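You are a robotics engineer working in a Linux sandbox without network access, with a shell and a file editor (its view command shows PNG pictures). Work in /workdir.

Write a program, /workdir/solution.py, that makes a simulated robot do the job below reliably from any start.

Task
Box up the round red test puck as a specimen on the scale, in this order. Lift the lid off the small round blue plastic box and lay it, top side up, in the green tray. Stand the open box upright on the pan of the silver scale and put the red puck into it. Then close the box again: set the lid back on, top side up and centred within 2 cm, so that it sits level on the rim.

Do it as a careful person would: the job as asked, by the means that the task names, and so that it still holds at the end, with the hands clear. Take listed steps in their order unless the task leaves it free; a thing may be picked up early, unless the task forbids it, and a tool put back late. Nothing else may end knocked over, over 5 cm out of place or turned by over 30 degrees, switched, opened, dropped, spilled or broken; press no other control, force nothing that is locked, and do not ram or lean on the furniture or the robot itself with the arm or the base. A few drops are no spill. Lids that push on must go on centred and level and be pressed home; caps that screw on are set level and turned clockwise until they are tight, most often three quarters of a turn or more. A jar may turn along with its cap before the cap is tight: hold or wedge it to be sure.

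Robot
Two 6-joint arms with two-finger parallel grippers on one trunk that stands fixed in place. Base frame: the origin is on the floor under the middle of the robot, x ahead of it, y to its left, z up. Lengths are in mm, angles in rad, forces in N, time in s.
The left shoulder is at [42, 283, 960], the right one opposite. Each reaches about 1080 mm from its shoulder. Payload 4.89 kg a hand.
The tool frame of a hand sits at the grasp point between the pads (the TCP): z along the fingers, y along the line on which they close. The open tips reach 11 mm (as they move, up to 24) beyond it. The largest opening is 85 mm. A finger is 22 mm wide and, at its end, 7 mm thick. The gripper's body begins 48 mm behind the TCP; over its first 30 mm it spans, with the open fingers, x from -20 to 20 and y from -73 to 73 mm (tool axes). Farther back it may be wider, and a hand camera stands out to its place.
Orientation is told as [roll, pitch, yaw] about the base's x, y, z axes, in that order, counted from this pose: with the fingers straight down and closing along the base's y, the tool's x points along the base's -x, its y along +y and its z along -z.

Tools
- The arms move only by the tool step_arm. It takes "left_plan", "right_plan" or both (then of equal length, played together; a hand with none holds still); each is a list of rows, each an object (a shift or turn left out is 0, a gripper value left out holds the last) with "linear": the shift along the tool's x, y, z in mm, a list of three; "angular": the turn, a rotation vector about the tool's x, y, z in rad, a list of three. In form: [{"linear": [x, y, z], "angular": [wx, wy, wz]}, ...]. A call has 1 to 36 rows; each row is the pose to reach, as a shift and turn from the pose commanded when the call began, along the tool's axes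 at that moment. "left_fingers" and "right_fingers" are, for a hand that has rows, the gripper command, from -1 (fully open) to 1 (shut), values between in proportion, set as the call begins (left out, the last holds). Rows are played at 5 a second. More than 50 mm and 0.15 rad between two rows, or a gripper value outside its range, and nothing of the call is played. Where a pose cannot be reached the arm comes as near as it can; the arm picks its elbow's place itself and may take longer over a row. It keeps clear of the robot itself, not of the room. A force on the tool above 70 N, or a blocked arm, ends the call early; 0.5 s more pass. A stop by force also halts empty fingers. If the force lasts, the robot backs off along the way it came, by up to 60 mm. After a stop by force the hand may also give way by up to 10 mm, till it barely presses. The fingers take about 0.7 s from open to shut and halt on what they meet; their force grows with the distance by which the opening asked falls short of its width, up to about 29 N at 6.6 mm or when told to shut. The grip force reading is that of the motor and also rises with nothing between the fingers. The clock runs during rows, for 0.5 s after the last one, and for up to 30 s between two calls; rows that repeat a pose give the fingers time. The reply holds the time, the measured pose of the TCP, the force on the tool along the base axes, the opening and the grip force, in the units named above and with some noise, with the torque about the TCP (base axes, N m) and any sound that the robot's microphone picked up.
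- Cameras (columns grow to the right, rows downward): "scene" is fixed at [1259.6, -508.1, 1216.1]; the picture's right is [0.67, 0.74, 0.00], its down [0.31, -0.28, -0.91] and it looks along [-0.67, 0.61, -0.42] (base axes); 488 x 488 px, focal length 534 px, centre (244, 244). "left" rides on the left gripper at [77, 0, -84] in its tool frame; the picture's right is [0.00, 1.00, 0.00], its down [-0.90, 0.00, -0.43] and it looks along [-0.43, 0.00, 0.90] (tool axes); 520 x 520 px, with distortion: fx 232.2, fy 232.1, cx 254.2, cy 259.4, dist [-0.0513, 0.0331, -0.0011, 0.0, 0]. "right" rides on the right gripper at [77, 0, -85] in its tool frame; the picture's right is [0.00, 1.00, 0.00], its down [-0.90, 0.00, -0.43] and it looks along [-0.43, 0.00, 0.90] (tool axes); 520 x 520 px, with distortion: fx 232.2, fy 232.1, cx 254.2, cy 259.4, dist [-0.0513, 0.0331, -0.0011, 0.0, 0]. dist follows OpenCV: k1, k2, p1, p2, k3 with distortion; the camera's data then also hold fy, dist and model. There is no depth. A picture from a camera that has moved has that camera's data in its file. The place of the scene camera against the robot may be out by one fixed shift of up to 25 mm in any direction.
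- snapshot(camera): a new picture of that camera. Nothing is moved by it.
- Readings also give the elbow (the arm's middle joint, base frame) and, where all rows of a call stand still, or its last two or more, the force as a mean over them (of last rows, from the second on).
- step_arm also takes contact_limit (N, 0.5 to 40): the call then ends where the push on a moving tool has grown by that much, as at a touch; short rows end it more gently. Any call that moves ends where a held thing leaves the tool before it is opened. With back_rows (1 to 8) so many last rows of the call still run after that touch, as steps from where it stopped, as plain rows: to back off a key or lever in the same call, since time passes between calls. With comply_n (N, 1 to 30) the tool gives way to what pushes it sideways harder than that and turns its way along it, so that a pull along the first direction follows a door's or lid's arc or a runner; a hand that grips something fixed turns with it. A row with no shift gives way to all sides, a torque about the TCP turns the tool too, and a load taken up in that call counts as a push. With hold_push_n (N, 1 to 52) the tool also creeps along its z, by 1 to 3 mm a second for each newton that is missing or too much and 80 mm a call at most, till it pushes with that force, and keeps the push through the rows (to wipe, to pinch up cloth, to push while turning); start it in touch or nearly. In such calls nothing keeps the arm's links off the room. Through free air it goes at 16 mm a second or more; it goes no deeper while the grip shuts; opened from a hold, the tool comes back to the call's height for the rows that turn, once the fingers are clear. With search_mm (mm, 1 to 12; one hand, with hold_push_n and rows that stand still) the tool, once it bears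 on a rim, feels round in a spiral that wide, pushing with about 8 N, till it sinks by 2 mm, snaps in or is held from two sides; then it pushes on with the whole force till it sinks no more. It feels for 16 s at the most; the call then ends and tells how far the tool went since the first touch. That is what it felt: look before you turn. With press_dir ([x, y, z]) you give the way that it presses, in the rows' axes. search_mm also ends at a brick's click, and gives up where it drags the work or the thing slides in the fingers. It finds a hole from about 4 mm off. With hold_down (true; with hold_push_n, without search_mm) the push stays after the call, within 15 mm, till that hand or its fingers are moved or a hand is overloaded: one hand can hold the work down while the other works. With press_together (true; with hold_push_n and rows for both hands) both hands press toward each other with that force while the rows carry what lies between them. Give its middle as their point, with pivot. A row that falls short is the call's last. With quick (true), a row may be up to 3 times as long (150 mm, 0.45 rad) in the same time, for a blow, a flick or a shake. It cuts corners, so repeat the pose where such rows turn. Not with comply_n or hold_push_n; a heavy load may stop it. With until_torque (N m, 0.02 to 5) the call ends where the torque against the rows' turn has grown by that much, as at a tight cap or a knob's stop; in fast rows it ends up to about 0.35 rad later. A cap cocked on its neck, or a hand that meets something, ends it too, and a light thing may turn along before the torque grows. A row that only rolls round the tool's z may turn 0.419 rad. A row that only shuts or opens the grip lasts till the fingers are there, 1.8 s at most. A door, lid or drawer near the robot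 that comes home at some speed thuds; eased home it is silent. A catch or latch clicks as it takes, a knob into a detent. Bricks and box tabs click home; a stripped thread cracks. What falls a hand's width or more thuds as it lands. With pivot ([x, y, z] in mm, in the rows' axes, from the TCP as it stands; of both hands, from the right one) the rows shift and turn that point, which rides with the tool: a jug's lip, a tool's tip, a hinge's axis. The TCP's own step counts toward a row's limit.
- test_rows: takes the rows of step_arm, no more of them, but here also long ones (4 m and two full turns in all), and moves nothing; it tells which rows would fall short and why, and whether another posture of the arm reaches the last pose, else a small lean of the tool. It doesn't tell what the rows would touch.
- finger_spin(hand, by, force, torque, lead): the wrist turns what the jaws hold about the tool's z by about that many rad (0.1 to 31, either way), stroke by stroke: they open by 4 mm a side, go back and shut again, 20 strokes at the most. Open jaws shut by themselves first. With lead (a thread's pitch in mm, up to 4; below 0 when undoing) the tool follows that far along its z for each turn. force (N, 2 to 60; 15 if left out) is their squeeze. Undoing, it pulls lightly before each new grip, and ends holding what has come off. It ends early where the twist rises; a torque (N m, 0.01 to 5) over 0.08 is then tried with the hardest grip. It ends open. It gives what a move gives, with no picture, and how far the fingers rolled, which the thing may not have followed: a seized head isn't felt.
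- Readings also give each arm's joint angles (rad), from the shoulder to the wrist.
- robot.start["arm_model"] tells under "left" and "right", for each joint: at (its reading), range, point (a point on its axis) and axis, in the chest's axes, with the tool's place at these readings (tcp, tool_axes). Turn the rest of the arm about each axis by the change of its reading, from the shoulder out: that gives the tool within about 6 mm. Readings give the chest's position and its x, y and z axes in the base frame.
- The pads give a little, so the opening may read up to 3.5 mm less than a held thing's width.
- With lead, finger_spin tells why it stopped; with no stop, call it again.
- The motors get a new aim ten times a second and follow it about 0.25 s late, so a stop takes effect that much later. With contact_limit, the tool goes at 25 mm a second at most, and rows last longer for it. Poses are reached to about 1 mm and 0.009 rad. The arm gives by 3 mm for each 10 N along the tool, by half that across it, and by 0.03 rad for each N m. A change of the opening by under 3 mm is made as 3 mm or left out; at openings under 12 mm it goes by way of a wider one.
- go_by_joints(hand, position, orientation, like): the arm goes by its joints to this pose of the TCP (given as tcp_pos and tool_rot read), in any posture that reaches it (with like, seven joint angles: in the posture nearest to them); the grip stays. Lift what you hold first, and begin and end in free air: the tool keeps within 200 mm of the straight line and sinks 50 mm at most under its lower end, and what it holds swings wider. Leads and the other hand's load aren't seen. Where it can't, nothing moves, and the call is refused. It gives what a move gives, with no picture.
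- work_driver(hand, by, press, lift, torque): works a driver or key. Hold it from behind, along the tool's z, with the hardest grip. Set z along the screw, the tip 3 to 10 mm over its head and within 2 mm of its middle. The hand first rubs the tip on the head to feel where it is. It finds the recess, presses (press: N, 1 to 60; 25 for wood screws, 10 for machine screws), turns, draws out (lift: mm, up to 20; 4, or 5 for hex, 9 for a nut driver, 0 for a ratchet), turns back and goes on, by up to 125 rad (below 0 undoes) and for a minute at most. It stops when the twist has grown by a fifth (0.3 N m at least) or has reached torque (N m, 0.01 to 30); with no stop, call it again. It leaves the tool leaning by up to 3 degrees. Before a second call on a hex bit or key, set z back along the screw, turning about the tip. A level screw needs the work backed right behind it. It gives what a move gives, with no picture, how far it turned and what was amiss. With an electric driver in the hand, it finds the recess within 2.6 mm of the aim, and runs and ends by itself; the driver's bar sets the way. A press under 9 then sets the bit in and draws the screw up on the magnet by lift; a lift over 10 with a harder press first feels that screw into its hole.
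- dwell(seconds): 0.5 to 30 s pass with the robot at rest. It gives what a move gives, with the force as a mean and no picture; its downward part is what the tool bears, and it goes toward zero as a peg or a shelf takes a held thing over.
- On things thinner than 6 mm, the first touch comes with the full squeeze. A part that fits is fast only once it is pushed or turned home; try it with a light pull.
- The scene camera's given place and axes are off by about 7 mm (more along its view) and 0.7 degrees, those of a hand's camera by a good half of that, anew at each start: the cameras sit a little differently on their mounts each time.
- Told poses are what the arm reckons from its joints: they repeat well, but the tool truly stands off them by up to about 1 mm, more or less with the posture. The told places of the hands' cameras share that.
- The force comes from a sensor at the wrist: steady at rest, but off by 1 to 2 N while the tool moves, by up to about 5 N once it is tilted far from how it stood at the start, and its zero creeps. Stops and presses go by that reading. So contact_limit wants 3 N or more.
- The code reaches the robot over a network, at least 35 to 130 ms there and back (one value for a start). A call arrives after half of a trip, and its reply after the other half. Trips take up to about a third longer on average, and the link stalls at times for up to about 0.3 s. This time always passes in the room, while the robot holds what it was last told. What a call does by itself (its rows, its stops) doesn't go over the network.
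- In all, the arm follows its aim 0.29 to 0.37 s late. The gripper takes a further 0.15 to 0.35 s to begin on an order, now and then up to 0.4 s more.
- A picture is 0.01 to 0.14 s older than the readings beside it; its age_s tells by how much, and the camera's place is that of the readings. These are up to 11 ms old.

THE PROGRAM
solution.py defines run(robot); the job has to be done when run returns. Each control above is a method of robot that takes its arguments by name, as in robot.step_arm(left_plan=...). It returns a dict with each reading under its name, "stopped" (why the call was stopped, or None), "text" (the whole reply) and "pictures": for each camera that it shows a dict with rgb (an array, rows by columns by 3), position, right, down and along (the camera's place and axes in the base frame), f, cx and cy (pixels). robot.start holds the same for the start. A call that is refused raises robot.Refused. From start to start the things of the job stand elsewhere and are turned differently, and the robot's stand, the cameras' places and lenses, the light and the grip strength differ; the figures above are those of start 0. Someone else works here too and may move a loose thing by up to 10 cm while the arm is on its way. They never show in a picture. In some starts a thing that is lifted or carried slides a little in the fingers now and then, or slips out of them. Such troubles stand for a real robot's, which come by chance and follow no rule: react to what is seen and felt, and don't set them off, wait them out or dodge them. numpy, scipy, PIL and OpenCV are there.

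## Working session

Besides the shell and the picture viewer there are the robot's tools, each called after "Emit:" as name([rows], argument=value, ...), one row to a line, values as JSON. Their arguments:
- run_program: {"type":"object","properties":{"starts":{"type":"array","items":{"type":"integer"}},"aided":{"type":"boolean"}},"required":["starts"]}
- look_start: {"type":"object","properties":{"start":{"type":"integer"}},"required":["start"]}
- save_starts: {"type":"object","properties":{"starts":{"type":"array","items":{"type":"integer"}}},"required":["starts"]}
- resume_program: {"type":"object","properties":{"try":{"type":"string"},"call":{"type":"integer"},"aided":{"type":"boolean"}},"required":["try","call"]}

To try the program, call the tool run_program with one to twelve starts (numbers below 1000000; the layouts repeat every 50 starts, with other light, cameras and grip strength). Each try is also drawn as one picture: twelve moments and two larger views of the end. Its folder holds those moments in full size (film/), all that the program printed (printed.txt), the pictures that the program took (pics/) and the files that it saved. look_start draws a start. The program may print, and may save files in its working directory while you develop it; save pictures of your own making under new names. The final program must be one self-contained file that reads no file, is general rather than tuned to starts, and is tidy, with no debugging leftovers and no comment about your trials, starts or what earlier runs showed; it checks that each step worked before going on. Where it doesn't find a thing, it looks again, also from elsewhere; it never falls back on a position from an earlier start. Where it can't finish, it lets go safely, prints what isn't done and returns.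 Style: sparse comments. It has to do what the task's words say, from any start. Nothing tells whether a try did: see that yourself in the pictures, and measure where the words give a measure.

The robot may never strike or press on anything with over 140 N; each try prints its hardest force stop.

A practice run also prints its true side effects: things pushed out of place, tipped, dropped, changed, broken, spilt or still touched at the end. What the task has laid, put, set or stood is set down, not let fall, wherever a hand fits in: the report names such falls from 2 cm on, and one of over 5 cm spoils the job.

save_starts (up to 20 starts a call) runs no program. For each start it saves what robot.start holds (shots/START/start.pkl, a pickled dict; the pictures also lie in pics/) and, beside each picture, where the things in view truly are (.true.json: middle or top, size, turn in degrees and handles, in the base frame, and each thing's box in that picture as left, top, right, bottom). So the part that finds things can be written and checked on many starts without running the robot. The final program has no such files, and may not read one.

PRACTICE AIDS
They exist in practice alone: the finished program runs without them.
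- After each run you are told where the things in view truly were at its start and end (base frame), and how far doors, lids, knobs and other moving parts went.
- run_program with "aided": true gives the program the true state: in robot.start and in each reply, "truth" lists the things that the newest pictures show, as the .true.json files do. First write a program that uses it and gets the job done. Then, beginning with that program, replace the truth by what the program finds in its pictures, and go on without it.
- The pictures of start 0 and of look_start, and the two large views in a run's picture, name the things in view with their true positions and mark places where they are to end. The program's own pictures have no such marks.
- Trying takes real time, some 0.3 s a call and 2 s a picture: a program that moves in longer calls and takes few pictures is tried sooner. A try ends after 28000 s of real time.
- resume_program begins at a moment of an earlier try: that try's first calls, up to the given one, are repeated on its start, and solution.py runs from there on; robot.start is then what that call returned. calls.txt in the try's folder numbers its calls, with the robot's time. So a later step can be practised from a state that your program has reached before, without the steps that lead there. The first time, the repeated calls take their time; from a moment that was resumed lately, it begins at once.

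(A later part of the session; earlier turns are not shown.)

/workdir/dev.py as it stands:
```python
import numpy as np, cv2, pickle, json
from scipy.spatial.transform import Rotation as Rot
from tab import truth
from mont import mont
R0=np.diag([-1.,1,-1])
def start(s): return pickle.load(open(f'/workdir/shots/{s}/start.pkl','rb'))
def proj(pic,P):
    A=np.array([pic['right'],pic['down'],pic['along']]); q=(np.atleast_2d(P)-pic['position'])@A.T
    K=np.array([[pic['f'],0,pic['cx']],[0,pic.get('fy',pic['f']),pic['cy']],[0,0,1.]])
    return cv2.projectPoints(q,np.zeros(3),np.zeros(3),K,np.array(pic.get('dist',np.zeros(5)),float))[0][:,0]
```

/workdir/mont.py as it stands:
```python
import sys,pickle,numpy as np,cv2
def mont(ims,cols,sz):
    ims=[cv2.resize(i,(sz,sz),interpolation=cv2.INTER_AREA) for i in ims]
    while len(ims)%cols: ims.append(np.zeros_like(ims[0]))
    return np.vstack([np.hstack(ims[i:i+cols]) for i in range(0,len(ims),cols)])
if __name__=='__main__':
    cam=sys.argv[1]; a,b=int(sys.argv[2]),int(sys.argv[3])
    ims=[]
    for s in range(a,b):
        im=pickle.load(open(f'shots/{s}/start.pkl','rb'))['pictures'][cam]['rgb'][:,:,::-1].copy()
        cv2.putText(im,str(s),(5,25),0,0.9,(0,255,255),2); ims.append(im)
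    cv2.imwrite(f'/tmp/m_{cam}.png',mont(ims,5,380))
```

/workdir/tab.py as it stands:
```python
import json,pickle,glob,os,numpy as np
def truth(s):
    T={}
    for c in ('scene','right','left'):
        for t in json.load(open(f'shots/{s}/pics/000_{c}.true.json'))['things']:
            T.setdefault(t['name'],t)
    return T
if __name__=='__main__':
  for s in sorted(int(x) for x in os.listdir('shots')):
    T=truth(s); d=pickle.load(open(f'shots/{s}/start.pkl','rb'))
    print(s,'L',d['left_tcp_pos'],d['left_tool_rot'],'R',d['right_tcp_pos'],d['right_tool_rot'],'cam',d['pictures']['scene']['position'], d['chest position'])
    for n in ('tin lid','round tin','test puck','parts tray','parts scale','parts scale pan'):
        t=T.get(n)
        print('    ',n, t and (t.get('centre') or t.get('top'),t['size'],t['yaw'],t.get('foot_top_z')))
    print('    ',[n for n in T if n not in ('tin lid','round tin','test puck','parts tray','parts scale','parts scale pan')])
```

View /tmp/a.png

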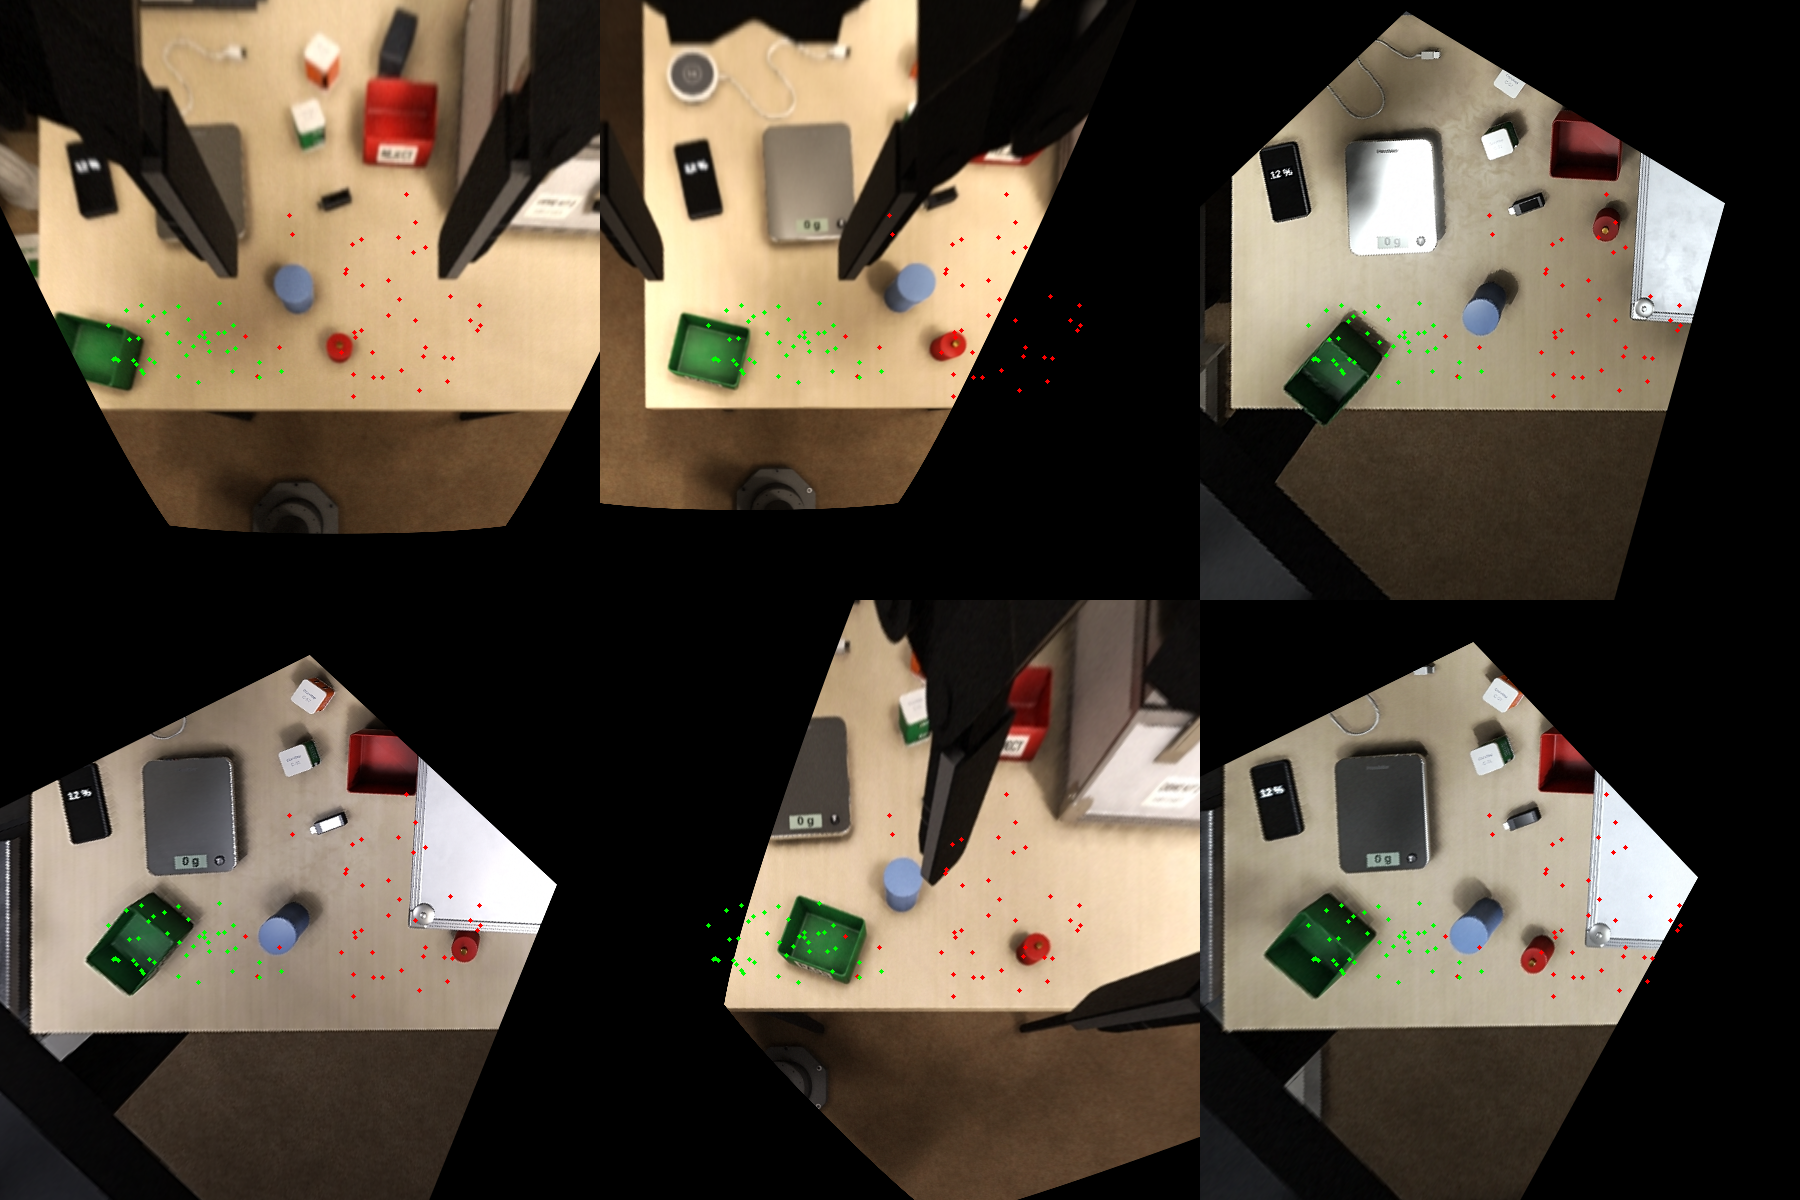

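```bash
mkdir -p /workdir/src; cd /workdir; cat > src/p1_vision.py <<'E'
"""Box up the red test puck on the scale: lid to tray, box to pan, puck in, lid on.

Lengths are in mm, angles in rad. Things are found by fitting their outlines to the pictures.
"""
from dataclasses import dataclass, field
from itertools import product

import cv2
import numpy as np
from scipy.spatial.transform import Rotation

UP = np.array([0.0, 0.0, 1.0])
OPEN_GAP = 85.0
SCALE_SIZE, SCALE_HEIGHT = (220.0, 170.0), 18.0
DISPLAY_SHIFT, PAN_SHIFT = 88.0, 18.0
BOX_FLOOR, BOX_BORE = 2.0, 30.0
TRAY_FLOOR, TRAY_INSIDE = 2.0, (62.0, 52.0)


def turned(vector):
    return Rotation.from_rotvec(vector).as_matrix()


def heading(angle):
    return np.array([np.cos(angle), np.sin(angle), 0.0])


def wrapped(angle):
    return (angle + np.pi) % (2 * np.pi) - np.pi


def apart(a, b):
    return float(np.linalg.norm(a[:2] - b[:2]))


def prism(radius, low, high, half=(0.0, 0.0)):
    """Vertices of a cylinder or, with half sizes, of a block with rounded corners."""
    ring = np.array([heading(a) for a in (np.arange(48) + 0.5) * np.pi / 24])
    ring = ring * radius + np.sign(ring) * [*half, 0]
    return np.vstack([ring + low * UP, ring + high * UP])


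def block(xs, ys, zs):
    return np.array(list(product(xs, ys, zs)), float)


@dataclass(eq=False)
class Shape:
    name: str
    colour: str
    radius: float
    height: float
    parts: list
    yaws: tuple = (0.0,)


LID = Shape("lid", "blue", 34.5, 10.0, [prism(34.5, 0, 10)])
BOX = Shape("box", "blue", 32.0, 30.0, [prism(32, 0, 30)])
CLOSED_BOX = Shape("closed box", "blue", 34.5, 40.0, [prism(32, 0, 30), prism(34.5, 30, 40)])
PUCK = Shape("puck", "red", 25.0, 20.0, [prism(25, 0, 20)])
TRAY = Shape("tray", "green", 65.0, 40.0, [prism(5, 0, 40, (60, 50))],
             tuple(np.arange(12) * np.pi / 12))


@dataclass
class Pose:
    """A frame; that of a thing sits in the middle of its underside."""
    at: np.ndarray
    axes: np.ndarray = field(default_factory=lambda: np.eye(3))
    score: float = 0.0

    def to_world(self, points):
        return points @ self.axes.T + self.at

    def to_local(self, points):
        return (points - self.at) @ self.axes

    @property
    def tilt(self):
        return float(np.arccos(min(1.0, abs(self.axes[2, 2]))))


def finger_reach(gap):
    """How far the tips stand beyond the TCP; they swing on a 57 mm link."""
    return np.sqrt(57.15 ** 2 - (gap / 2 - 4.9) ** 2) - 32.5


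def hand_parts(gap):
    """The gripper as convex parts in the tool frame."""
    tip, y = finger_reach(gap), gap / 2
    finger = [block((-11, 11), (y, y + 8), (tip - 38, tip)),
              np.vstack([block((-8, 8), (y + 6, y + 12), (tip - 10,)),
                         block((-14, 14), (y + 4, y + 22), (tip - 40,))]),
              np.vstack([block((-20, 20), (y, y + 28), (tip - 40,)),
                         block((-20, 20), (8, 73), (-62,))])]
    return finger + [part * [1, -1, 1] for part in finger] + [block((-22, 22), (-45, 45), (-70, -48))]


class View:
    """A picture, its camera, and what is known to block it."""

    def __init__(self, picture, shift=(0, 0, 0)):
        self.axes = np.array([picture[k] for k in ("right", "down", "along")], float)
        self.at = np.array(picture["position"], float) + np.asarray(shift) @ self.axes
        self.focal = np.array([picture["f"], picture.get("fy", picture["f"])])
        self.centre = np.array([picture["cx"], picture["cy"]])
        self.dist = np.array(picture.get("dist", np.zeros(5)), float)
        self.rgb = cv2.GaussianBlur(picture["rgb"].astype(np.float32), (0, 0), 0.7)
        self.clear = np.ones(self.rgb.shape[:2], np.float32)
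        r, g, b = cv2.split(self.rgb)
        level = self.rgb.max(axis=2) + 10
        self.masks = {"blue": ((b - g) / level > 0.06) & ((b - r) / level > 0.13),
                      "red": (r - np.maximum(g, b)) / level > 0.42,
                      "green": (g - np.maximum(r, b)) / level > 0.15}
        self.tints = {"blue": b - (r + g) / 2, "red": r - g, "green": g - (r + b) / 2}

    def ideal(self, points):
        local = (points - self.at) @ self.axes.T
        return np.clip(local[..., :2] / np.maximum(local[..., 2:], 1e-3), -30, 30)

    def project(self, points):
        x, y = np.moveaxis(self.ideal(points), -1, 0)
        k1, k2, p1, p2, k3 = self.dist
        r2 = np.minimum(x * x + y * y, 4.0)
        gain = 1 + r2 * (k1 + r2 * (k2 + r2 * k3)) + 2 * (p1 * y + p2 * x)
        return np.stack([x * gain + p2 * r2, y * gain + p1 * r2], -1) * self.focal + self.centre

    def on_plane(self, pixel, z):
        flat = ((np.asarray(pixel) - self.centre) / self.focal).reshape(1, 1, 2)
        ray = np.append(cv2.undistortPoints(flat, np.eye(3), self.dist), 1) @ self.axes
        return self.at + ray * (z - self.at[2]) / min(ray[2], -1e-3)

    @staticmethod
    def sample(image, pixels):
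        grid = np.atleast_3d(pixels.astype(np.float32)) if pixels.ndim == 3 else pixels[None].astype(np.float32)
        values = cv2.remap(image.astype(np.float32, copy=False), grid, None, cv2.INTER_LINEAR)
        return values if pixels.ndim == 3 else values[0]

    def silhouette(self, parts, pose, grow=0):
        mask = np.zeros(self.clear.shape, np.uint8)
        for part in parts:
            cv2.fillConvexPoly(mask, cv2.convexHull(self.project(pose.to_world(part)).round().astype(np.int32)), 1)
        return cv2.dilate(mask, np.ones((2 * grow + 1,) * 2, np.uint8)) > 0

    def hide(self, parts, pose, grow=3):
        self.clear[self.silhouette(parts, pose, grow)] = 0


def outline(view, shape, pose, count=90):
    """Points on the shape's silhouette and their outward normals in the picture."""
    solids = [pose.to_world(part) for part in shape.parts]
    flats = [view.ideal(solid).astype(np.float32) for solid in solids]
    hulls = [cv2.convexHull(flat, returnPoints=False)[:, 0] for flat in flats]
    points, normals = [], []
    for solid, flat, hull in zip(solids, flats, hulls):
        loop = np.append(hull, hull[0])
        run = np.append(0, np.cumsum(np.linalg.norm(np.diff(flat[loop], axis=0), axis=1)))
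        marks = (np.arange(count) + 0.5) * run[-1] / count
        rim = np.stack([np.interp(marks, run, solid[loop, k]) for k in range(3)], -1)
        along = view.project(np.roll(rim, -1, 0)) - view.project(np.roll(rim, 1, 0))
        normal = along[:, ::-1] * [1, -1] / (np.linalg.norm(along, axis=1)[:, None] + 1e-9)
        keep = np.ones(count, bool)
        for other, edge in zip(flats, hulls):
            if other is not flat:
                keep &= [cv2.pointPolygonTest(other[edge], q, False) < 0 for q in view.ideal(rim).tolist()]
        points.append(rim[keep])
        normals.append(normal[keep])
    return np.vstack(points), np.vstack(normals)


def find_edges(view, image, pixels, normals, reach):
    """Offset, along each normal, of the steepest fall in the image, and the size of that fall."""
    steps = np.arange(-reach - 1.5, reach + 1.6, 0.5)
    profile = view.sample(image, pixels[:, None] + steps[:, None] * normals[:, None])
    fall = profile[:, :-4] - profile[:, 4:]
    peak = fall[:, 1:-1].argmax(axis=1) + 1
    before, top, after = (fall[np.arange(len(peak)), peak + k] for k in (-1, 0, 1))
    fine = np.clip(0.5 * (after - before) / np.maximum(2 * top - before - after, 1e-6), -1, 1)
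    return steps[peak + 2] + 0.5 * fine, top


def edge_motion(view, points, normals):
    """Pixels that each edge moves along its normal per mm of the point along x, y and z."""
    base = view.project(points)
    return np.stack([((view.project(points + d) - base) * normals).sum(1) for d in np.eye(3) * 0.1], -1) * 10


def robust_step(jacobian, offsets, weights, slack, so_far, scale):
    """Least-squares step that ignores outliers; slack is the prior's spread for each unknown."""
    prior = 1 / np.maximum(np.square(slack), 1e-10)
    step = np.zeros(len(prior))
    for _ in range(6):
        w = weights / (1 + ((offsets - jacobian @ step) / scale) ** 2) ** 2
        step = np.linalg.solve(jacobian.T @ (w[:, None] * jacobian) + np.diag(prior),
                               jacobian.T @ (w * offsets) - prior * so_far)
    return step


def fit(view, shape, pose, rise=0.0, tilt=0.0):
    """Refine a pose on the colour edges; rise and tilt tell how far height and lean may stray."""
    slack = np.array([30, 30, rise, tilt, tilt, 0.3 * (len(shape.yaws) > 1)])
    at, axes, total = pose.at.copy(), pose.axes, np.zeros(6)
    for reach in (8, 6, 4, 3, 2, 2):
        points, normals = outline(view, shape, Pose(at, axes))
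        pixels = view.project(points)
        offsets, falls = find_edges(view, view.tints[shape.colour], pixels, normals, reach)
        edges = pixels + offsets[:, None] * normals
        shown = view.sample(view.clear, pixels) > 0.99
        inside, outside = (view.sample(view.masks[shape.colour], edges + k * normals) > 0.5 for k in (-3, 3))
        good = shown & inside & ~outside & (falls > 4)
        motion = edge_motion(view, points, normals)
        jacobian = np.hstack([motion, np.cross(points - at, motion)])
        step = robust_step(jacobian, offsets, good * 1.0, slack, total, reach / 2)
        at, axes, total = at + step[:3], turned(step[3:]) @ axes, total + step
    hits = np.sum(good & (np.abs(offsets - jacobian @ step) < 1.3))
    return Pose(at, axes, hits / max(shown.sum(), 0.6 * len(shown)))


def detect(view, shape, z, near=None, within=np.inf, rise=0.0, tilt=0.0):
    """The best match of a shape that rests at about height z, or None."""
    mask = view.masks[shape.colour] & (view.clear > 0)
    signed = (2.0 * mask - 1).astype(np.float32) * view.clear
    _, _, stats, middles = cv2.connectedComponentsWithStats(mask.astype(np.uint8))
    found = []
    for area, middle in zip(stats[1:, cv2.CC_STAT_AREA], middles[1:]):
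        seed = view.on_plane(middle, z + shape.height / 2)
        if area < 40 or apart(seed, view.at) > 1800 or (near is not None and apart(seed, near) > within + 60):
            continue
        foot = seed - shape.height / 2 * UP
        if area < 0.2 * view.silhouette(shape.parts, Pose(foot)).sum():
            continue
        span = np.linspace(-1.2, 1.2, 21) * shape.radius
        shifts = block(span, span, (0,))
        trials = []
        for yaw in shape.yaws:
            rim = outline(view, shape, Pose(foot, turned(yaw * UP)), 32)[0] - seed
            inner, outer = (view.sample(signed, view.project(seed + shifts[:, None] + k * rim)).mean(1)
                            for k in (0.85, 1.15))
            best = np.argmax(inner - outer / 2)
            trials.append(Pose(foot + shifts[best], turned(yaw * UP), inner[best] - outer[best] / 2))
        trial = max(trials, key=lambda p: p.score)
        if trial.score > 0.4:
            found.append(fit(view, shape, trial, rise, tilt))
    found = [p for p in found if p.score > 0.5 and (near is None or apart(p.at, near) < within)]
    return max(found, key=lambda p: p.score, default=None)


def scale_match(view, middle, yaw, half, cell):
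    """Best place near the middle for the scale at this yaw: its rim, and the display at one end."""
    axes = turned(yaw * UP)
    ticks = np.arange(-half, half + 1, cell)
    grid = middle + ticks[:, None, None] * axes[:, 0] + ticks[None, :, None] * axes[:, 1]
    pixels = view.project(grid)
    r, g, b = cv2.split(view.sample(view.rgb, pixels))
    shown = cv2.erode(view.sample(view.clear, pixels), np.ones((3, 3), np.uint8)) > 0.99
    level = r + g + b + 40

    def mean(image, length, width):
        return cv2.blur(image.astype(np.float32), (int(width / cell) | 1, int(length / cell) | 1))

    def ahead(image, distance, axis):
        return np.roll(image, -int(round(distance / cell)), axis)

    sides = []
    for axis, sign in product((0, 1), (1, -1)):
        warmer, lighter = (ahead(a, sign * cell, axis) - ahead(a, -sign * cell, axis)
                           for a in ((r - b) / level, np.log(level)))
        edge = np.clip(warmer / 0.035, -0.3, 1) / 2 + np.clip(np.abs(lighter) / 0.2, 0, 1) / 2
        strip = [0, 0]
        strip[1 - axis] = SCALE_SIZE[1 - axis] - 30
        sides.append(ahead(mean(np.where(shown, edge, 0.35), *strip), sign * SCALE_SIZE[axis] / 2, axis))
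    green = np.where(shown, (g - r) / level, 0)
    display = np.clip((mean(green, 20, 60) - ahead(mean(green, 12, 60), 22, 0) / 2
                       - ahead(mean(green, 12, 60), -22, 0) / 2) / 0.025, 0, 1)
    display *= (mean(green, 20, 60) < 0.08) & (mean(shown, 56, 60) > 0.7)
    front, back = ahead(display, DISPLAY_SHIFT, 0), ahead(display, -DISPLAY_SHIFT, 0)
    score = 0.55 * np.mean(sides, axis=0) + 0.2 * np.min(sides, axis=0) + 0.25 * np.maximum(front, back)
    rim = int(SCALE_SIZE[0] / 2 / cell) + 2
    score[:rim] = score[-rim:] = score[:, :rim] = score[:, -rim:] = 0
    i, j = np.unravel_index(score.argmax(), score.shape)
    towards_pan = np.clip(3 * (back[i, j] - front[i, j]), -1, 1)
    return score[i, j], yaw, grid[i, j], grid[i, j] + towards_pan * PAN_SHIFT * axes[:, 0]


def detect_pan(view, table, near, within):
    """The middle of the scale's pan, or None."""
    middle = np.array([near[0], near[1], table + SCALE_HEIGHT])
    trials = [scale_match(view, middle, yaw, within + 130, 5) for yaw in np.radians(np.arange(0, 180, 5))]
    _, yaw, middle, _ = max(trials, key=lambda t: t[0])
    trials = [scale_match(view, middle, yaw + d, 140, 4) for d in np.radians(np.arange(-4, 5, 1))]
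    score, yaw, _, pan = max(trials, key=lambda t: t[0])
    return Pose(pan, turned(yaw * UP), score) if score > SCALE_OK else None


SCALE_OK = 0.0


def camera_shift(picture, tool, gap):
    """How far a hand camera sits off its told place, from the edges of the open finger pads."""
    view = View(picture)
    tip, y = finger_reach(gap), gap / 2
    edges = [((11, y + 1.5, tip), (11, y + 5, tip)), ((8, y, tip), (-7, y, tip)),
             ((-11, y, tip - 5), (-11, y, tip - 30))]
    points, normals = [], []
    for (a, b), side in product(edges, (1, -1)):
        line = tool.to_world(np.linspace(a, b, 10) * [1, side, 1])
        ends = view.project(line[[0, -1]])
        normal = (ends[1] - ends[0])[::-1] * [-side, side] * (1 if a[0] == 11 else -1)
        points.append(line)
        normals.append(np.tile(normal / np.linalg.norm(normal), (10, 1)))
    points, normals = np.vstack(points), np.vstack(normals)
    dark = -view.rgb.mean(axis=2)
    ticks = np.arange(-12, 12.1, 1.0)
    shifts = block(ticks, ticks, ticks) @ view.axes
    pixels = view.project(points[1::2] - shifts[:, None])
    contrast = view.sample(dark, pixels - 2 * normals[1::2]) - view.sample(dark, pixels + 2 * normals[1::2])
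    shift = shifts[np.argmax(np.sqrt(np.clip(contrast, 0, None)).sum(axis=1))]
    for reach in (3, 2, 2):
        offsets, falls = find_edges(view, dark, view.project(points - shift), normals, reach)
        jacobian = -edge_motion(view, points - shift, normals)
        step = robust_step(jacobian, offsets, (falls > 12) * 1.0, np.full(3, 5.0), shift, 1.0)
        shift = shift + step
    hits = (falls > 12) & (np.abs(offsets - jacobian @ step) < 0.8)
    return view.axes @ shift, hits.mean()
E
cat > t3.py <<'E'
from dev import *
import sys,time; sys.path.insert(0,'src')
from p1_vision import *
ims=[];E={}
for s in range(40):
    d=start(s);T=truth(s);line=f'{s:2d} '
    for h in ('left','right','scene'):
        pic=d['pictures'][h];t0=time.time()
        if h!='scene':
            tool=Pose(np.array(d[h+'_tcp_pos']),Rot.from_euler('xyz',d[h+'_tool_rot']).as_matrix()@R0)
            sh,q=camera_shift(pic,tool,d[h+'_finger_gap'])
            v=View(pic,sh);v.hide(hand_parts(85),tool)
            line+=f'\n  {h} shift {sh.round(1)} {q:.2f}'
        else: v=View(pic);line+='\n  scene';q=1
        im=pic['rgb'][:,:,::-1].copy();im[v.clear==0,2]+=60
        for sp,n in ((CLOSED_BOX,'round tin'),(PUCK,'test puck'),(TRAY,'parts tray')):
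            p=detect(v,sp,760)
            if p:
                c=[t for t in json.load(open(f'shots/{s}/pics/000_scene.true.json'))['things'] if t['name']==n and (n!='parts tray' or t['centre'][0]<800)][0]
                e=p.at[:2]-c['centre'][:2];line+=f' | {sp.name} {e.round(1)} {p.score:.2f}'
                if q>.7: E.setdefault((sp.name,h=='scene'),[]).append(e)
                if sp is TRAY: line+=' yaw %.1f'%((np.degrees(np.arctan2(p.axes[1,0],p.axes[0,0]))-c['yaw']+90)%180-90)
                for u in v.project(outline(v,sp,p)[0]): cv2.circle(im,tuple(u.round().astype(int).tolist()),0,(0,255,255))
            else: line+=f' | {sp.name} -'
        p=detect_pan(v,760,np.array([700,0,0]),500)
        e=p.at[:2]-T['parts scale pan']['top'][:2];line+=f' | pan {e.round(0)} {p.score:.2f} {time.time()-t0:.1f}s'
        ims.append(im)
    print(line)
for k,e in E.items(): print(k,len(e),np.mean(e,0).round(1),np.std(e,0).round(1),np.abs(e).max(0).round(1))
cv2.imwrite('/tmp/a.png',mont(ims[:9],3,520))
E
python3 t3.py
```

```text
 0 
  left shift [-10.8  12.1   4.4] 0.23 | closed box [13.3 -7.1] 0.60 | puck - | tray - | pan [10. -8.] 0.74 1.7s
  right shift [-0.8  3.1 -0.1] 0.12 | closed box [1.2 0. ] 0.94 | puck [6.7 0.2] 1.00 | tray [-1.7  2.5] 0.63 yaw -0.5 | pan [-2.  0.] 0.69 0.9s
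  scene | closed box [-11.2  -5.4] 0.66 | puck [-4.2 -2.9] 0.63 | tray [-22.1  -0.5] 0.69 yaw 0.6 | pan [-13.   9.] 0.81 0.7s
 1 
  left shift [-7.4  8.5  8.9] 0.28 | closed box [ 8.2 -7.5] 0.89 | puck [  9.7 -12.3] 0.82 | tray [  4.4 -13.3] 0.64 yaw -2.2 | pan [ 9. -9.] 0.69 1.3s
  right shift [-7.3  7.5 -0.2] 0.23 | closed box [  4.3 -10.4] 0.77 | puck [  5.9 -11. ] 1.00 | tray - | pan [  7. -15.] 0.61 0.8s
  scene | closed box [ -8.6 -14.7] 0.67 | puck [-12.4 -23.6] 0.91 | tray [-10.6 -14. ] 0.68 yaw -0.2 | pan [ -8. -13.] 0.82 0.7s
 2 
  left shift [-11.    9.4   7.9] 0.27 | closed box [  7.7 -13.9] 0.88 | puck [  8.3 -18.1] 0.94 | tray [  5.8 -15.2] 0.91 yaw -0.4 | pan [  4. -10.] 0.84 1.0s
  right shift [6.7 2.5 4.3] 0.25 | closed box - | puck [0.7 9.4] 0.59 | tray [2.4 6.3] 0.64 yaw -0.3 | pan [-4.  4.] 0.68 1.5s
  scene | closed box [-22.8 -34.4] 0.83 | puck [-29.1 -38.8] 0.92 | tray [-29.3 -27.3] 0.67 yaw -1.3 | pan [-18. -25.] 0.92 0.8s
 3 
  left shift [13.1  5.8  6.1] 0.12 | closed box - | puck - | tray - | pan [ 6. 13.] 0.73 1.4s
  right shift [-12.   11.1   4.6] 0.22 | closed box [ 14.5 -16.3] 1.00 | puck [ 18.8 -16.3] 1.00 | tray [ 14.9 -13.6] 0.85 yaw 0.9 | pan [-389. -475.] 0.57 0.9s
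  scene | closed box [ -9.2 -22.1] 0.83 | puck [ -6.2 -33.8] 0.70 | tray [-19.2 -23.7] 0.97 yaw -0.4 | pan [ -5. -11.] 0.93 0.8s
 4 
  left shift [ 0.  -4.6  0.9] 0.22 | closed box - | puck - | tray - | pan [-18.  -5.] 0.76 1.1s
  right shift [-12.1 -11.9  11.2] 0.08 | closed box - | puck [-28.5  -4.7] 0.67 | tray [-22.4 -23. ] 0.52 yaw 0.8 | pan [-510. -379.] 0.55 0.8s
  scene | closed box [-24.6  14.9] 1.00 | puck [-17.4   6.3] 0.82 | tray [-31.3  15.2] 0.60 yaw 1.0 | pan [-28.  15.] 0.89 0.6s
 5 
  left shift [-11.7  11.4 -11.1] 0.30 | closed box - | puck [ 15.3 -26.9] 0.91 | tray [  9.2 -20.6] 0.53 yaw 0.2 | pan [15. -9.] 0.66 1.2s
  right shift [-6.6 -2.6  3.4] 0.17 | closed box - | puck [ -2.9 -10.7] 0.92 | tray [-2.6 -9.3] 0.82 yaw 1.1 | pan [-10. -19.] 0.64 1.6s
  scene | closed box [ -1.2 -32.6] 0.79 | puck [ -9.2 -37.9] 0.98 | tray [-11.4 -30.2] 0.98 yaw 0.8 | pan [  3. -18.] 0.91 1.5s
 6 
  left shift [ 9.2 12.1  2.4] 0.30 | closed box - | puck - | tray [3.1 8.7] 0.79 yaw -0.5 | pan [14. 10.] 0.79 0.9s
  right shift [-12.8  -7.1   7.7] 0.18 | closed box [ -6.5 -19.4] 0.76 | puck [-10.4 -14.3] 0.91 | tray - | pan [-466. -409.] 0.57 0.9s
  scene | closed box [-32.  23.] 0.86 | puck [-27.2  13.7] 0.70 | tray [-59.1  40.8] 0.80 yaw -1.3 | pan [-33.  33.] 0.67 0.7s
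 7 
  left shift [-8.1  5.3 -3.6] 0.17 | closed box [  0.6 -10.8] 0.83 | puck - | tray [  2.9 -15.9] 0.51 yaw -0.3 | pan [  1. -11.] 0.82 0.9s
  right shift [-8.5  5.1  1.8] 0.30 | closed box - | puck [ 19.7 -12.1] 0.90 | tray [10.9 -5. ] 0.81 yaw -0.1 | pan [ 9. -8.] 0.64 1.1s
  scene | closed box [-11.2 -21. ] 0.51 | puck [ -8.5 -33.3] 0.57 | tray [-16.7 -23.7] 0.91 yaw 0.2 | pan [-9. -9.] 0.87 1.5s
 8 
  left shift [ 8.4 12.   1. ] 0.23 | closed box - | puck - | tray - | pan [19.  2.] 0.68 1.4s
  right shift [-0.5  0.2  0.1] 0.03 | closed box [3.1 4. ] 1.00 | puck [4.8 1.3] 0.98 | tray [3.6 5.2] 0.64 yaw -0.1 | pan [-184. -348.] 0.62 1.7s
  scene | closed box [19.9 26.7] 0.65 | puck [28.6 15.5] 0.87 | tray [17.5 26.4] 0.94 yaw 1.6 | pan [10. 24.] 0.77 0.7s
 9 
  left shift [-2.5 12.9 -1.3] 0.33 | closed box - | puck - | tray [14.2 -7.1] 0.68 yaw 0.3 | pan [14. -1.] 0.68 0.8s
  right shift [-8.5  2.8  3.6] 0.07 | closed box [-0.5 -8.3] 1.00 | puck [-0.8 -6. ] 0.99 | tray - | pan [-403. -373.] 0.57 1.1s
  scene | closed box [-36.2   1.1] 1.00 | puck [-31.4  -7.2] 0.96 | tray [-46.1  11.3] 0.84 yaw -2.6 | pan [-31.   3.] 0.88 0.6s
10 
  left shift [-4.4  3.7  0.5] 0.25 | closed box [-0.2 -9. ] 0.57 | puck [  3.5 -13.6] 0.92 | tray - | pan [-1. -7.] 0.88 0.9s
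  right shift [11.7  4.1 -8.4] 0.13 | closed box - | puck - | tray [-1.7 16.1] 0.54 yaw -0.5 | pan [-3. 14.] 0.86 1.4s
  scene | closed box - | puck [ -3.3 -14.7] 0.96 | tray [ -4.7 -13. ] 0.53 yaw 0.8 | pan [-6. -5.] 0.91 0.9s
11 
  left shift [8.  9.  8.1] 0.18 | closed box - | puck - | tray [17.   7.9] 0.57 yaw -0.8 | pan [9. 5.] 0.78 0.9s
  right shift [-15.5   6.2   6.3] 0.12 | closed box - | puck - | tray - | pan [-508. -408.] 0.58 1.1s
  scene | closed box [  7.9 -20.4] 0.84 | puck [ 14.1 -22.3] 0.94 | tray [  3.5 -24.4] 0.62 yaw -0.6 | pan [  7. -14.] 0.97 0.8s
12 
  left shift [12.1 -3.1  6.3] 0.20 | closed box [-7.3 21.8] 0.64 | puck - | tray - | pan [-9. 11.] 0.72 0.9s
  right shift [ 7.5 12.1 -3.3] 0.25 | closed box [12.8  9.3] 0.88 | puck [17.3  8.3] 0.81 | tray [10.3  8.8] 0.81 yaw -0.2 | pan [11. 10.] 0.72 1.2s
  scene | closed box [-19.8 -31.6] 0.63 | puck [-10.8 -45.2] 0.63 | tray [-31.6 -39.6] 0.69 yaw 0.4 | pan [-14. -16.] 0.71 0.7s
13 
  left shift [11.1  5.1 -1. ] 0.15 | closed box - | puck [-1.3  8.4] 1.00 | tray [-9.3  7.1] 0.56 yaw 2.8 | pan [-1. 14.] 0.82 0.9s
  right shift [10.9  6.5  4.4] 0.35 | closed box [9.1 7.8] 0.78 | puck - | tray - | pan [8. 1.] 0.65 0.8s
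  scene | closed box - | puck [16.7 -1. ] 0.64 | tray [18.9 -7.8] 0.51 yaw 0.2 | pan [18.  5.] 0.86 0.7s
14 
  left shift [-7.6 11.8 -5. ] 0.25 | closed box - | puck [ 17.6 -13.7] 0.67 | tray [15.2 -7.7] 0.98 yaw 0.0 | pan [14. -5.] 0.69 1.1s
  right shift [12.2 12.2  4.4] 0.25 | closed box [16.9 11.5] 0.91 | puck [16.5 12.2] 0.71 | tray [17.4  6.1] 0.68 yaw 0.3 | pan [14.  6.] 0.71 0.9s
  scene | closed box [-39.3  -3.5] 1.00 | puck [-40.9  -6.4] 1.00 | tray [-52.7   0.4] 0.82 yaw 0.4 | pan [-38.   5.] 0.98 0.7s
15 
  left shift [12.3  2.6  3.3] 0.20 | closed box - | puck [ 5.7 10.1] 1.00 | tray [ 3.4 13.2] 0.54 yaw -0.1 | pan [ 3. 15.] 0.81 0.8s
  right shift [-6.1  7.9  0.5] 0.27 | closed box [  6.3 -10.3] 0.63 | puck [  6.2 -11.4] 0.60 | tray - | pan [ -1. -13.] 0.63 0.8s
  scene | closed box [ 20.5 -18.8] 0.86 | puck [ 18.4 -20.2] 1.00 | tray [  9.2 -13.2] 0.81 yaw 1.1 | pan [21. -7.] 0.85 0.8s
16 
  left shift [-3.1  8.3 -6.5] 0.18 | closed box - | puck - | tray [  2.3 -11.1] 0.77 yaw -0.1 | pan [ 8. -1.] 0.63 0.9s
  right shift [11.2 11.2  3.6] 0.25 | closed box [ 9.2 12.5] 0.91 | puck [13.  16.6] 0.52 | tray - | pan [ 8. 12.] 0.76 1.0s
  scene | closed box [-12.4  14.1] 0.91 | puck [-8.7 10.8] 0.97 | tray [-20.2  16.7] 0.84 yaw -1.0 | pan [-8. 15.] 0.76 0.7s
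17 
  left shift [10.2  5.3  3.1] 0.15 | closed box [11.1 10.9] 0.75 | puck [13.   7.4] 0.89 | tray [15.   9.9] 0.51 yaw 0.1 | pan [ 7. 11.] 0.66 1.1s
  right shift [9.7 4.7 3.1] 0.22 | closed box [ 8.1 13.3] 0.97 | puck [12.2 12.3] 0.69 | tray [ 9.8 25. ] 0.89 yaw -0.5 | pan [-706. -172.] 0.60 0.8s
  scene | closed box [  2.5 -13.6] 0.82 | puck [ -1.8 -19.1] 1.00 | tray [ 0.1 -7.5] 0.93 yaw -0.4 | pan [  5. -10.] 0.88 0.6s
18 
  left shift [-11.2   9.8   4. ] 0.22 | closed box - | puck - | tray [ 15.5 -17.4] 0.51 yaw -0.1 | pan [19. -4.] 0.73 0.8s
  right shift [-6.4 -1.   3. ] 0.18 | closed box - | puck [-1.5 -4.3] 1.00 | tray - | pan [-11. -18.] 0.75 0.8s
  scene | closed box [16.  11.9] 1.00 | puck [28.9  4.5] 0.98 | tray [ 8.8 15.9] 0.99 yaw 0.6 | pan [11.  8.] 0.82 0.7s
19 
  left shift [-5.2  5.9 -0.9] 0.22 | closed box [ 2.7 -1.2] 0.80 | puck [ 0.8 -3.5] 0.83 | tray [ 4.5 -2.7] 0.66 yaw 0.0 | pan [-2. -7.] 0.80 1.0s
  right shift [ -9.6 -11.4   8. ] 0.10 | closed box [-11.7 -15.5] 0.97 | puck [-11.5 -12.1] 1.00 | tray [ -8. -12.] 0.61 yaw -0.2 | pan [-404. -459.] 0.57 0.8s
  scene | closed box [ 6.7 -4. ] 0.68 | puck [ 4.2 -9.8] 1.00 | tray [ 7.9 -2.6] 0.56 yaw -0.2 | pan [ 9. -5.] 0.89 0.7s
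20 
  left shift [11.9  6.7  8.2] 0.22 | closed box - | puck [ 0.2 16.9] 0.83 | tray - | pan [ 2. 16.] 0.71 0.9s
  right shift [-11.6  -2.2   6.2] 0.02 | closed box [-10.9 -14.3] 0.94 | puck [-11.7 -15.1] 0.83 | tray - | pan [148. -13.] 0.57 0.9s
  scene | closed box [-23.5 -12. ] 0.61 | puck [-17.5 -12.2] 0.63 | tray [-37.9  -5.2] 0.70 yaw -0.1 | pan [-20.  -4.] 0.84 0.6s
21 
  left shift [12.1  0.1  2.3] 0.20 | closed box - | puck [-2.8  2.4] 0.91 | tray [-4.3  9.3] 0.73 yaw -0.3 | pan [-6. 10.] 0.77 0.7s
  right shift [-11.6   6.6   9.4] 0.30 | closed box - | puck [  4.8 -13.2] 0.90 | tray [  4.9 -15.3] 0.56 yaw 0.6 | pan [-210. -282.] 0.58 0.8s
  scene | closed box [-1.2 18.7] 0.75 | puck [2.4 9.3] 0.67 | tray [-11.3  20. ] 0.84 yaw 0.8 | pan [-4. 34.] 0.76 0.7s
22 
  left shift [13.2 12.1  5.5] 0.18 | closed box [14.9 22.2] 0.66 | puck - | tray - | pan [15. 15.] 0.81 1.0s
  right shift [-8.8  6.   2. ] 0.15 | closed box [  9.5 -11.7] 0.96 | puck - | tray [ 7.6 -6.3] 0.61 yaw 0.8 | pan [  7. -14.] 0.69 0.8s
  scene | closed box [12.9  2.8] 0.88 | puck - | tray [ 8.6 17.8] 0.91 yaw 0.6 | pan [10.  2.] 0.74 0.7s
23 
  left shift [-11.6  -7.7   2. ] 0.12 | closed box [-12.1 -11.6] 0.85 | puck - | tray - | pan [-14. -15.] 0.85 0.9s
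  right shift [-9.1  3.9  1.9] 0.18 | closed box [ 7.2 -8.8] 1.00 | puck [ 7.3 -7.4] 0.89 | tray - | pan [  6. -12.] 0.67 0.8s
  scene | closed box [-14.3   9.4] 1.00 | puck [-13.8   4.1] 0.77 | tray [-17.1   7.4] 0.57 yaw -1.3 | pan [-10.  13.] 0.88 0.7s
24 
  left shift [-11.3  11.1   9.6] 0.28 | closed box [ 7.5 -9.4] 1.00 | puck [  9.  -12.6] 1.00 | tray [ 8.9 -9.3] 0.73 yaw -0.6 | pan [ 9. -9.] 0.81 0.8s
  right shift [-10.5   4.8   4.9] 0.15 | closed box [  1.6 -13.2] 0.95 | puck [  2.  -10.8] 0.96 | tray - | pan [-450. -393.] 0.57 0.9s
  scene | closed box [-7.5 11.1] 0.66 | puck [-5.6  4.7] 0.66 | tray [-29.4  18.7] 0.74 yaw 1.5 | pan [-13.  35.] 0.64 0.7s
25 
  left shift [ 9.4  8.5 10.3] 0.13 | closed box - | puck - | tray - | pan [ 9. 16.] 0.69 1.0s
  right shift [  5.5 -10.1   0.8] 0.12 | closed box - | puck [-3.1  4. ] 1.00 | tray [-14.6   6.4] 0.54 yaw 0.3 | pan [-14.  -0.] 0.72 0.8s
  scene | closed box [ 8.7 50.1] 0.70 | puck [18.2 47.2] 0.64 | tray [-8.2 67.1] 0.86 yaw -1.4 | pan [14. 65.] 0.82 0.6s
26 
  left shift [-11.3   6.4   5.1] 0.17 | closed box [7.9 1.7] 0.65 | puck - | tray - | pan [ 6. -6.] 0.67 0.8s
  right shift [ 12.1 -13.6   7.4] 0.17 | closed box - | puck [-12.8   9.7] 1.00 | tray [-9.5 15. ] 0.74 yaw 0.3 | pan [-16.  -0.] 0.84 0.8s
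  scene | closed box [ 34.1 -46.4] 0.87 | puck [ 50.5 -66.2] 0.94 | tray [ 23.2 -37.7] 0.79 yaw -0.5 | pan [ 32. -31.] 0.88 0.7s
27 
  left shift [10.7  6.8  0.5] 0.22 | closed box [9.7 8.7] 0.95 | puck [14.7  3.1] 0.87 | tray [8.6 2.5] 0.57 yaw 0.0 | pan [ 3. 10.] 0.81 0.8s
  right shift [14.5  4.4  6.7] 0.18 | closed box [ 6.4 18.6] 1.00 | puck [ 7.8 16.3] 0.90 | tray - | pan [-345. -256.] 0.53 0.8s
  scene | closed box [ -6.7 -10.5] 0.83 | puck [-11. -13.] 0.93 | tray [-12.3  -9.2] 0.83 yaw 0.3 | pan [  2. -10.] 0.97 0.7s
28 
  left shift [-8.7  2.2  9.5] 0.20 | closed box [ -1.9 -12. ] 0.82 | puck - | tray - | pan [ -1. -14.] 0.81 0.7s
  right shift [-9.9 -5.7  6.1] 0.10 | closed box [-12.1 -17.6] 0.87 | puck [-13.7 -11.5] 0.58 | tray - | pan [-16. -26.] 0.63 0.8s
  scene | closed box [5.4 4.9] 1.00 | puck [10.1  6.5] 1.00 | tray [9.  7.5] 0.70 yaw 0.1 | pan [ 4. -4.] 0.84 0.7s
29 
  left shift [-11.6  10.3   3. ] 0.13 | closed box [ 8.1 -2.2] 0.86 | puck - | tray - | pan [ 5. -6.] 0.84 0.8s
  right shift [-8.1  0.6  2.6] 0.13 | closed box [ -0.4 -12.4] 1.00 | puck [-0.3 -9.4] 0.86 | tray [ 0.6 -9.6] 0.89 yaw -0.5 | pan [ -0. -14.] 0.68 0.7s
  scene | closed box [ -1.7 -10.4] 1.00 | puck [-1.2 -0.6] 1.00 | tray - | pan [  5. -33.] 0.70 0.6s
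30 
  left shift [8.9 9.7 2.5] 0.20 | closed box [13.9  4.6] 0.91 | puck - | tray [11.7  5. ] 0.56 yaw -0.6 | pan [12.  8.] 0.74 0.7s
  right shift [-11.8   1.6   5. ] 0.20 | closed box [  0.  -14.7] 1.00 | puck [  2.4 -13.8] 0.99 | tray [  3.3 -15.4] 0.89 yaw -0.6 | pan [  0. -21.] 0.67 0.7s
  scene | closed box [-24.9 -60.2] 1.00 | puck - | tray [-34.  -60.9] 0.71 yaw -1.8 | pan [-19. -45.] 0.86 0.7s
31 
  left shift [-9.4  7.  -1. ] 0.08 | closed box [  6.9 -11.6] 0.94 | puck - | tray [  6.1 -12.5] 0.73 yaw -0.0 | pan [  1. -13.] 0.86 0.7s
  right shift [-11.2   5.8   3.3] 0.27 | closed box [  8.8 -11.5] 1.00 | puck - | tray [ 7.6 -5. ] 0.72 yaw -2.8 | pan [-419. -429.] 0.56 0.7s
  scene | closed box [2.1 3. ] 0.82 | puck [-0.1  2.9] 0.98 | tray [-5.4  2.7] 0.62 yaw -2.2 | pan [2. 5.] 0.97 0.7s
32 
  left shift [-7.5  9.3 10.6] 0.35 | closed box [11.5 -1.6] 0.88 | puck - | tray [13.3 -0.9] 0.67 yaw 0.6 | pan [ 7. -5.] 0.79 0.8s
  right shift [-4.7  9.7  0.6] 0.27 | closed box [10.5 -8.4] 0.75 | puck [15.3 -8. ] 0.52 | tray [10.5 -7.8] 0.64 yaw 0.3 | pan [ 10. -14.] 0.64 0.7s
  scene | closed box [-13.  -25.2] 0.76 | puck [ -8.8 -28. ] 0.87 | tray - | pan [-10. -11.] 0.90 0.7s
33 
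  left shift [-11.8  11.7  -4.2] 0.33 | closed box - | puck - | tray [  7.9 -22.1] 0.71 yaw -0.3 | pan [ 11. -12.] 0.66 0.9s
  right shift [-15.5   6.3   6.3] 0.17 | closed box - | puck [  9.6 -20.5] 0.96 | tray [ 15.6 -21.1] 0.55 yaw -0.5 | pan [-476. -369.] 0.57 0.9s
  scene | closed box [-26.8 -36.5] 0.59 | puck [-31.  -54.3] 0.79 | tray [-32.5 -33.2] 0.53 yaw -0.3 | pan [-21. -21.] 0.79 0.7s
34 
  left shift [-10.   13.5   2.6] 0.27 | closed box [  8.2 -14.3] 0.64 | puck [ 10.5 -22.2] 0.82 | tray [  2.5 -14.1] 0.78 yaw -0.4 | pan [ 10. -10.] 0.86 1.0s
  right shift [-9.   5.6  2.7] 0.15 | closed box - | puck - | tray [ 6.8 -9.8] 0.56 yaw 0.2 | pan [ -2. -11.] 0.60 0.8s
  scene | closed box [  9.  -16.5] 0.92 | puck [ 11.8 -33.5] 0.60 | tray [ -4.7 -16.7] 0.71 yaw -0.0 | pan [ 9. -3.] 0.90 0.7s
35 
  left shift [-12.7   9.6  -4.1] 0.27 | closed box [ 14.  -15.9] 0.67 | puck [ 22.1 -25.6] 0.93 | tray [  8.5 -13.7] 0.81 yaw -0.2 | pan [10. -9.] 0.85 0.8s
  right shift [-8.1  9.   1.7] 0.23 | closed box [ 9.6 -9.1] 0.94 | puck [11.7 -8.7] 0.94 | tray - | pan [  6. -12.] 0.65 0.7s
  scene | closed box [ -1.3 -16.7] 0.79 | puck [  2.  -25.4] 0.97 | tray [ -9.1 -16.1] 0.97 yaw -0.0 | pan [ -4. -10.] 0.90 0.6s
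36 
  left shift [-3.4 11.9  0.6] 0.20 | closed box - | puck [ 19.2 -18.2] 0.98 | tray [13.1 -7. ] 0.73 yaw -0.3 | pan [15. -8.] 0.72 0.8s
  right shift [-11.5 -11.4  10.6] 0.15 | closed box - | puck [-15.  -17.6] 0.52 | tray - | pan [-25. -36.] 0.65 0.7s
  scene | closed box [-10.4  -2.9] 0.72 | puck [-9.4 -7.8] 0.99 | tray [-35.2  -3.8] 0.82 yaw 0.7 | pan [-13.   6.] 0.75 0.6s
37 
  left shift [ 7.6 13.5  1.8] 0.33 | closed box - | puck - | tray [15.7  6.2] 0.71 yaw 0.7 | pan [14. 11.] 0.76 0.7s
  right shift [-3.9 10.1 12.5] 0.17 | closed box - | puck [ 9.3 -4.4] 0.70 | tray - | pan [-275. -251.] 0.57 0.8s
  scene | closed box [-20.   42.7] 0.64 | puck [-12.7  35.8] 0.71 | tray [-30.7  48.5] 0.83 yaw 0.4 | pan [-22.  69.] 0.64 0.7s
38 
  left shift [10.9  9.2  4.5] 0.15 | closed box [ 7.9 13.2] 0.94 | puck [9.7 9.7] 1.00 | tray [6.4 4.5] 0.69 yaw 0.1 | pan [5. 7.] 0.82 0.7s
  right shift [-13.5   6.5   4.5] 0.17 | closed box [ 8.6 -6.3] 0.61 | puck [13.2 -7.9] 1.00 | tray - | pan [-534. -418.] 0.58 0.7s
  scene | closed box [-5.2 -5.1] 0.88 | puck [ -3.  -14.6] 1.00 | tray [-9.5 -2. ] 0.91 yaw -0.1 | pan [-5.  3.] 0.90 0.7s
39 
  left shift [-6.3 11.8 -7.8] 0.22 | closed box - | puck - | tray [  9.1 -13.7] 0.73 yaw 0.6 | pan [ 7. -6.] 0.66 0.7s
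  right shift [-2.5  6.8  0.7] 0.27 | closed box [  6.2 -11.1] 1.00 | puck [ 7.8 -9.7] 1.00 | tray - | pan [  3. -15.] 0.67 0.7s
  scene | closed box [-37.1 -18.9] 1.00 | puck [-32.9 -24.9] 0.82 | tray [-47.2 -15. ] 0.84 yaw 0.3 | pan [-35. -14.] 0.96 0.6s
('closed box', True) 38 [-7.3 -6.6] [17.  22.7] [39.3 60.2]
('puck', True) 38 [ -4.  -11.5] [18.6 22.9] [50.5 66.2]
('tray', True) 38 [-15.1  -2.9] [20.4 25. ] [59.1 67.1]
```

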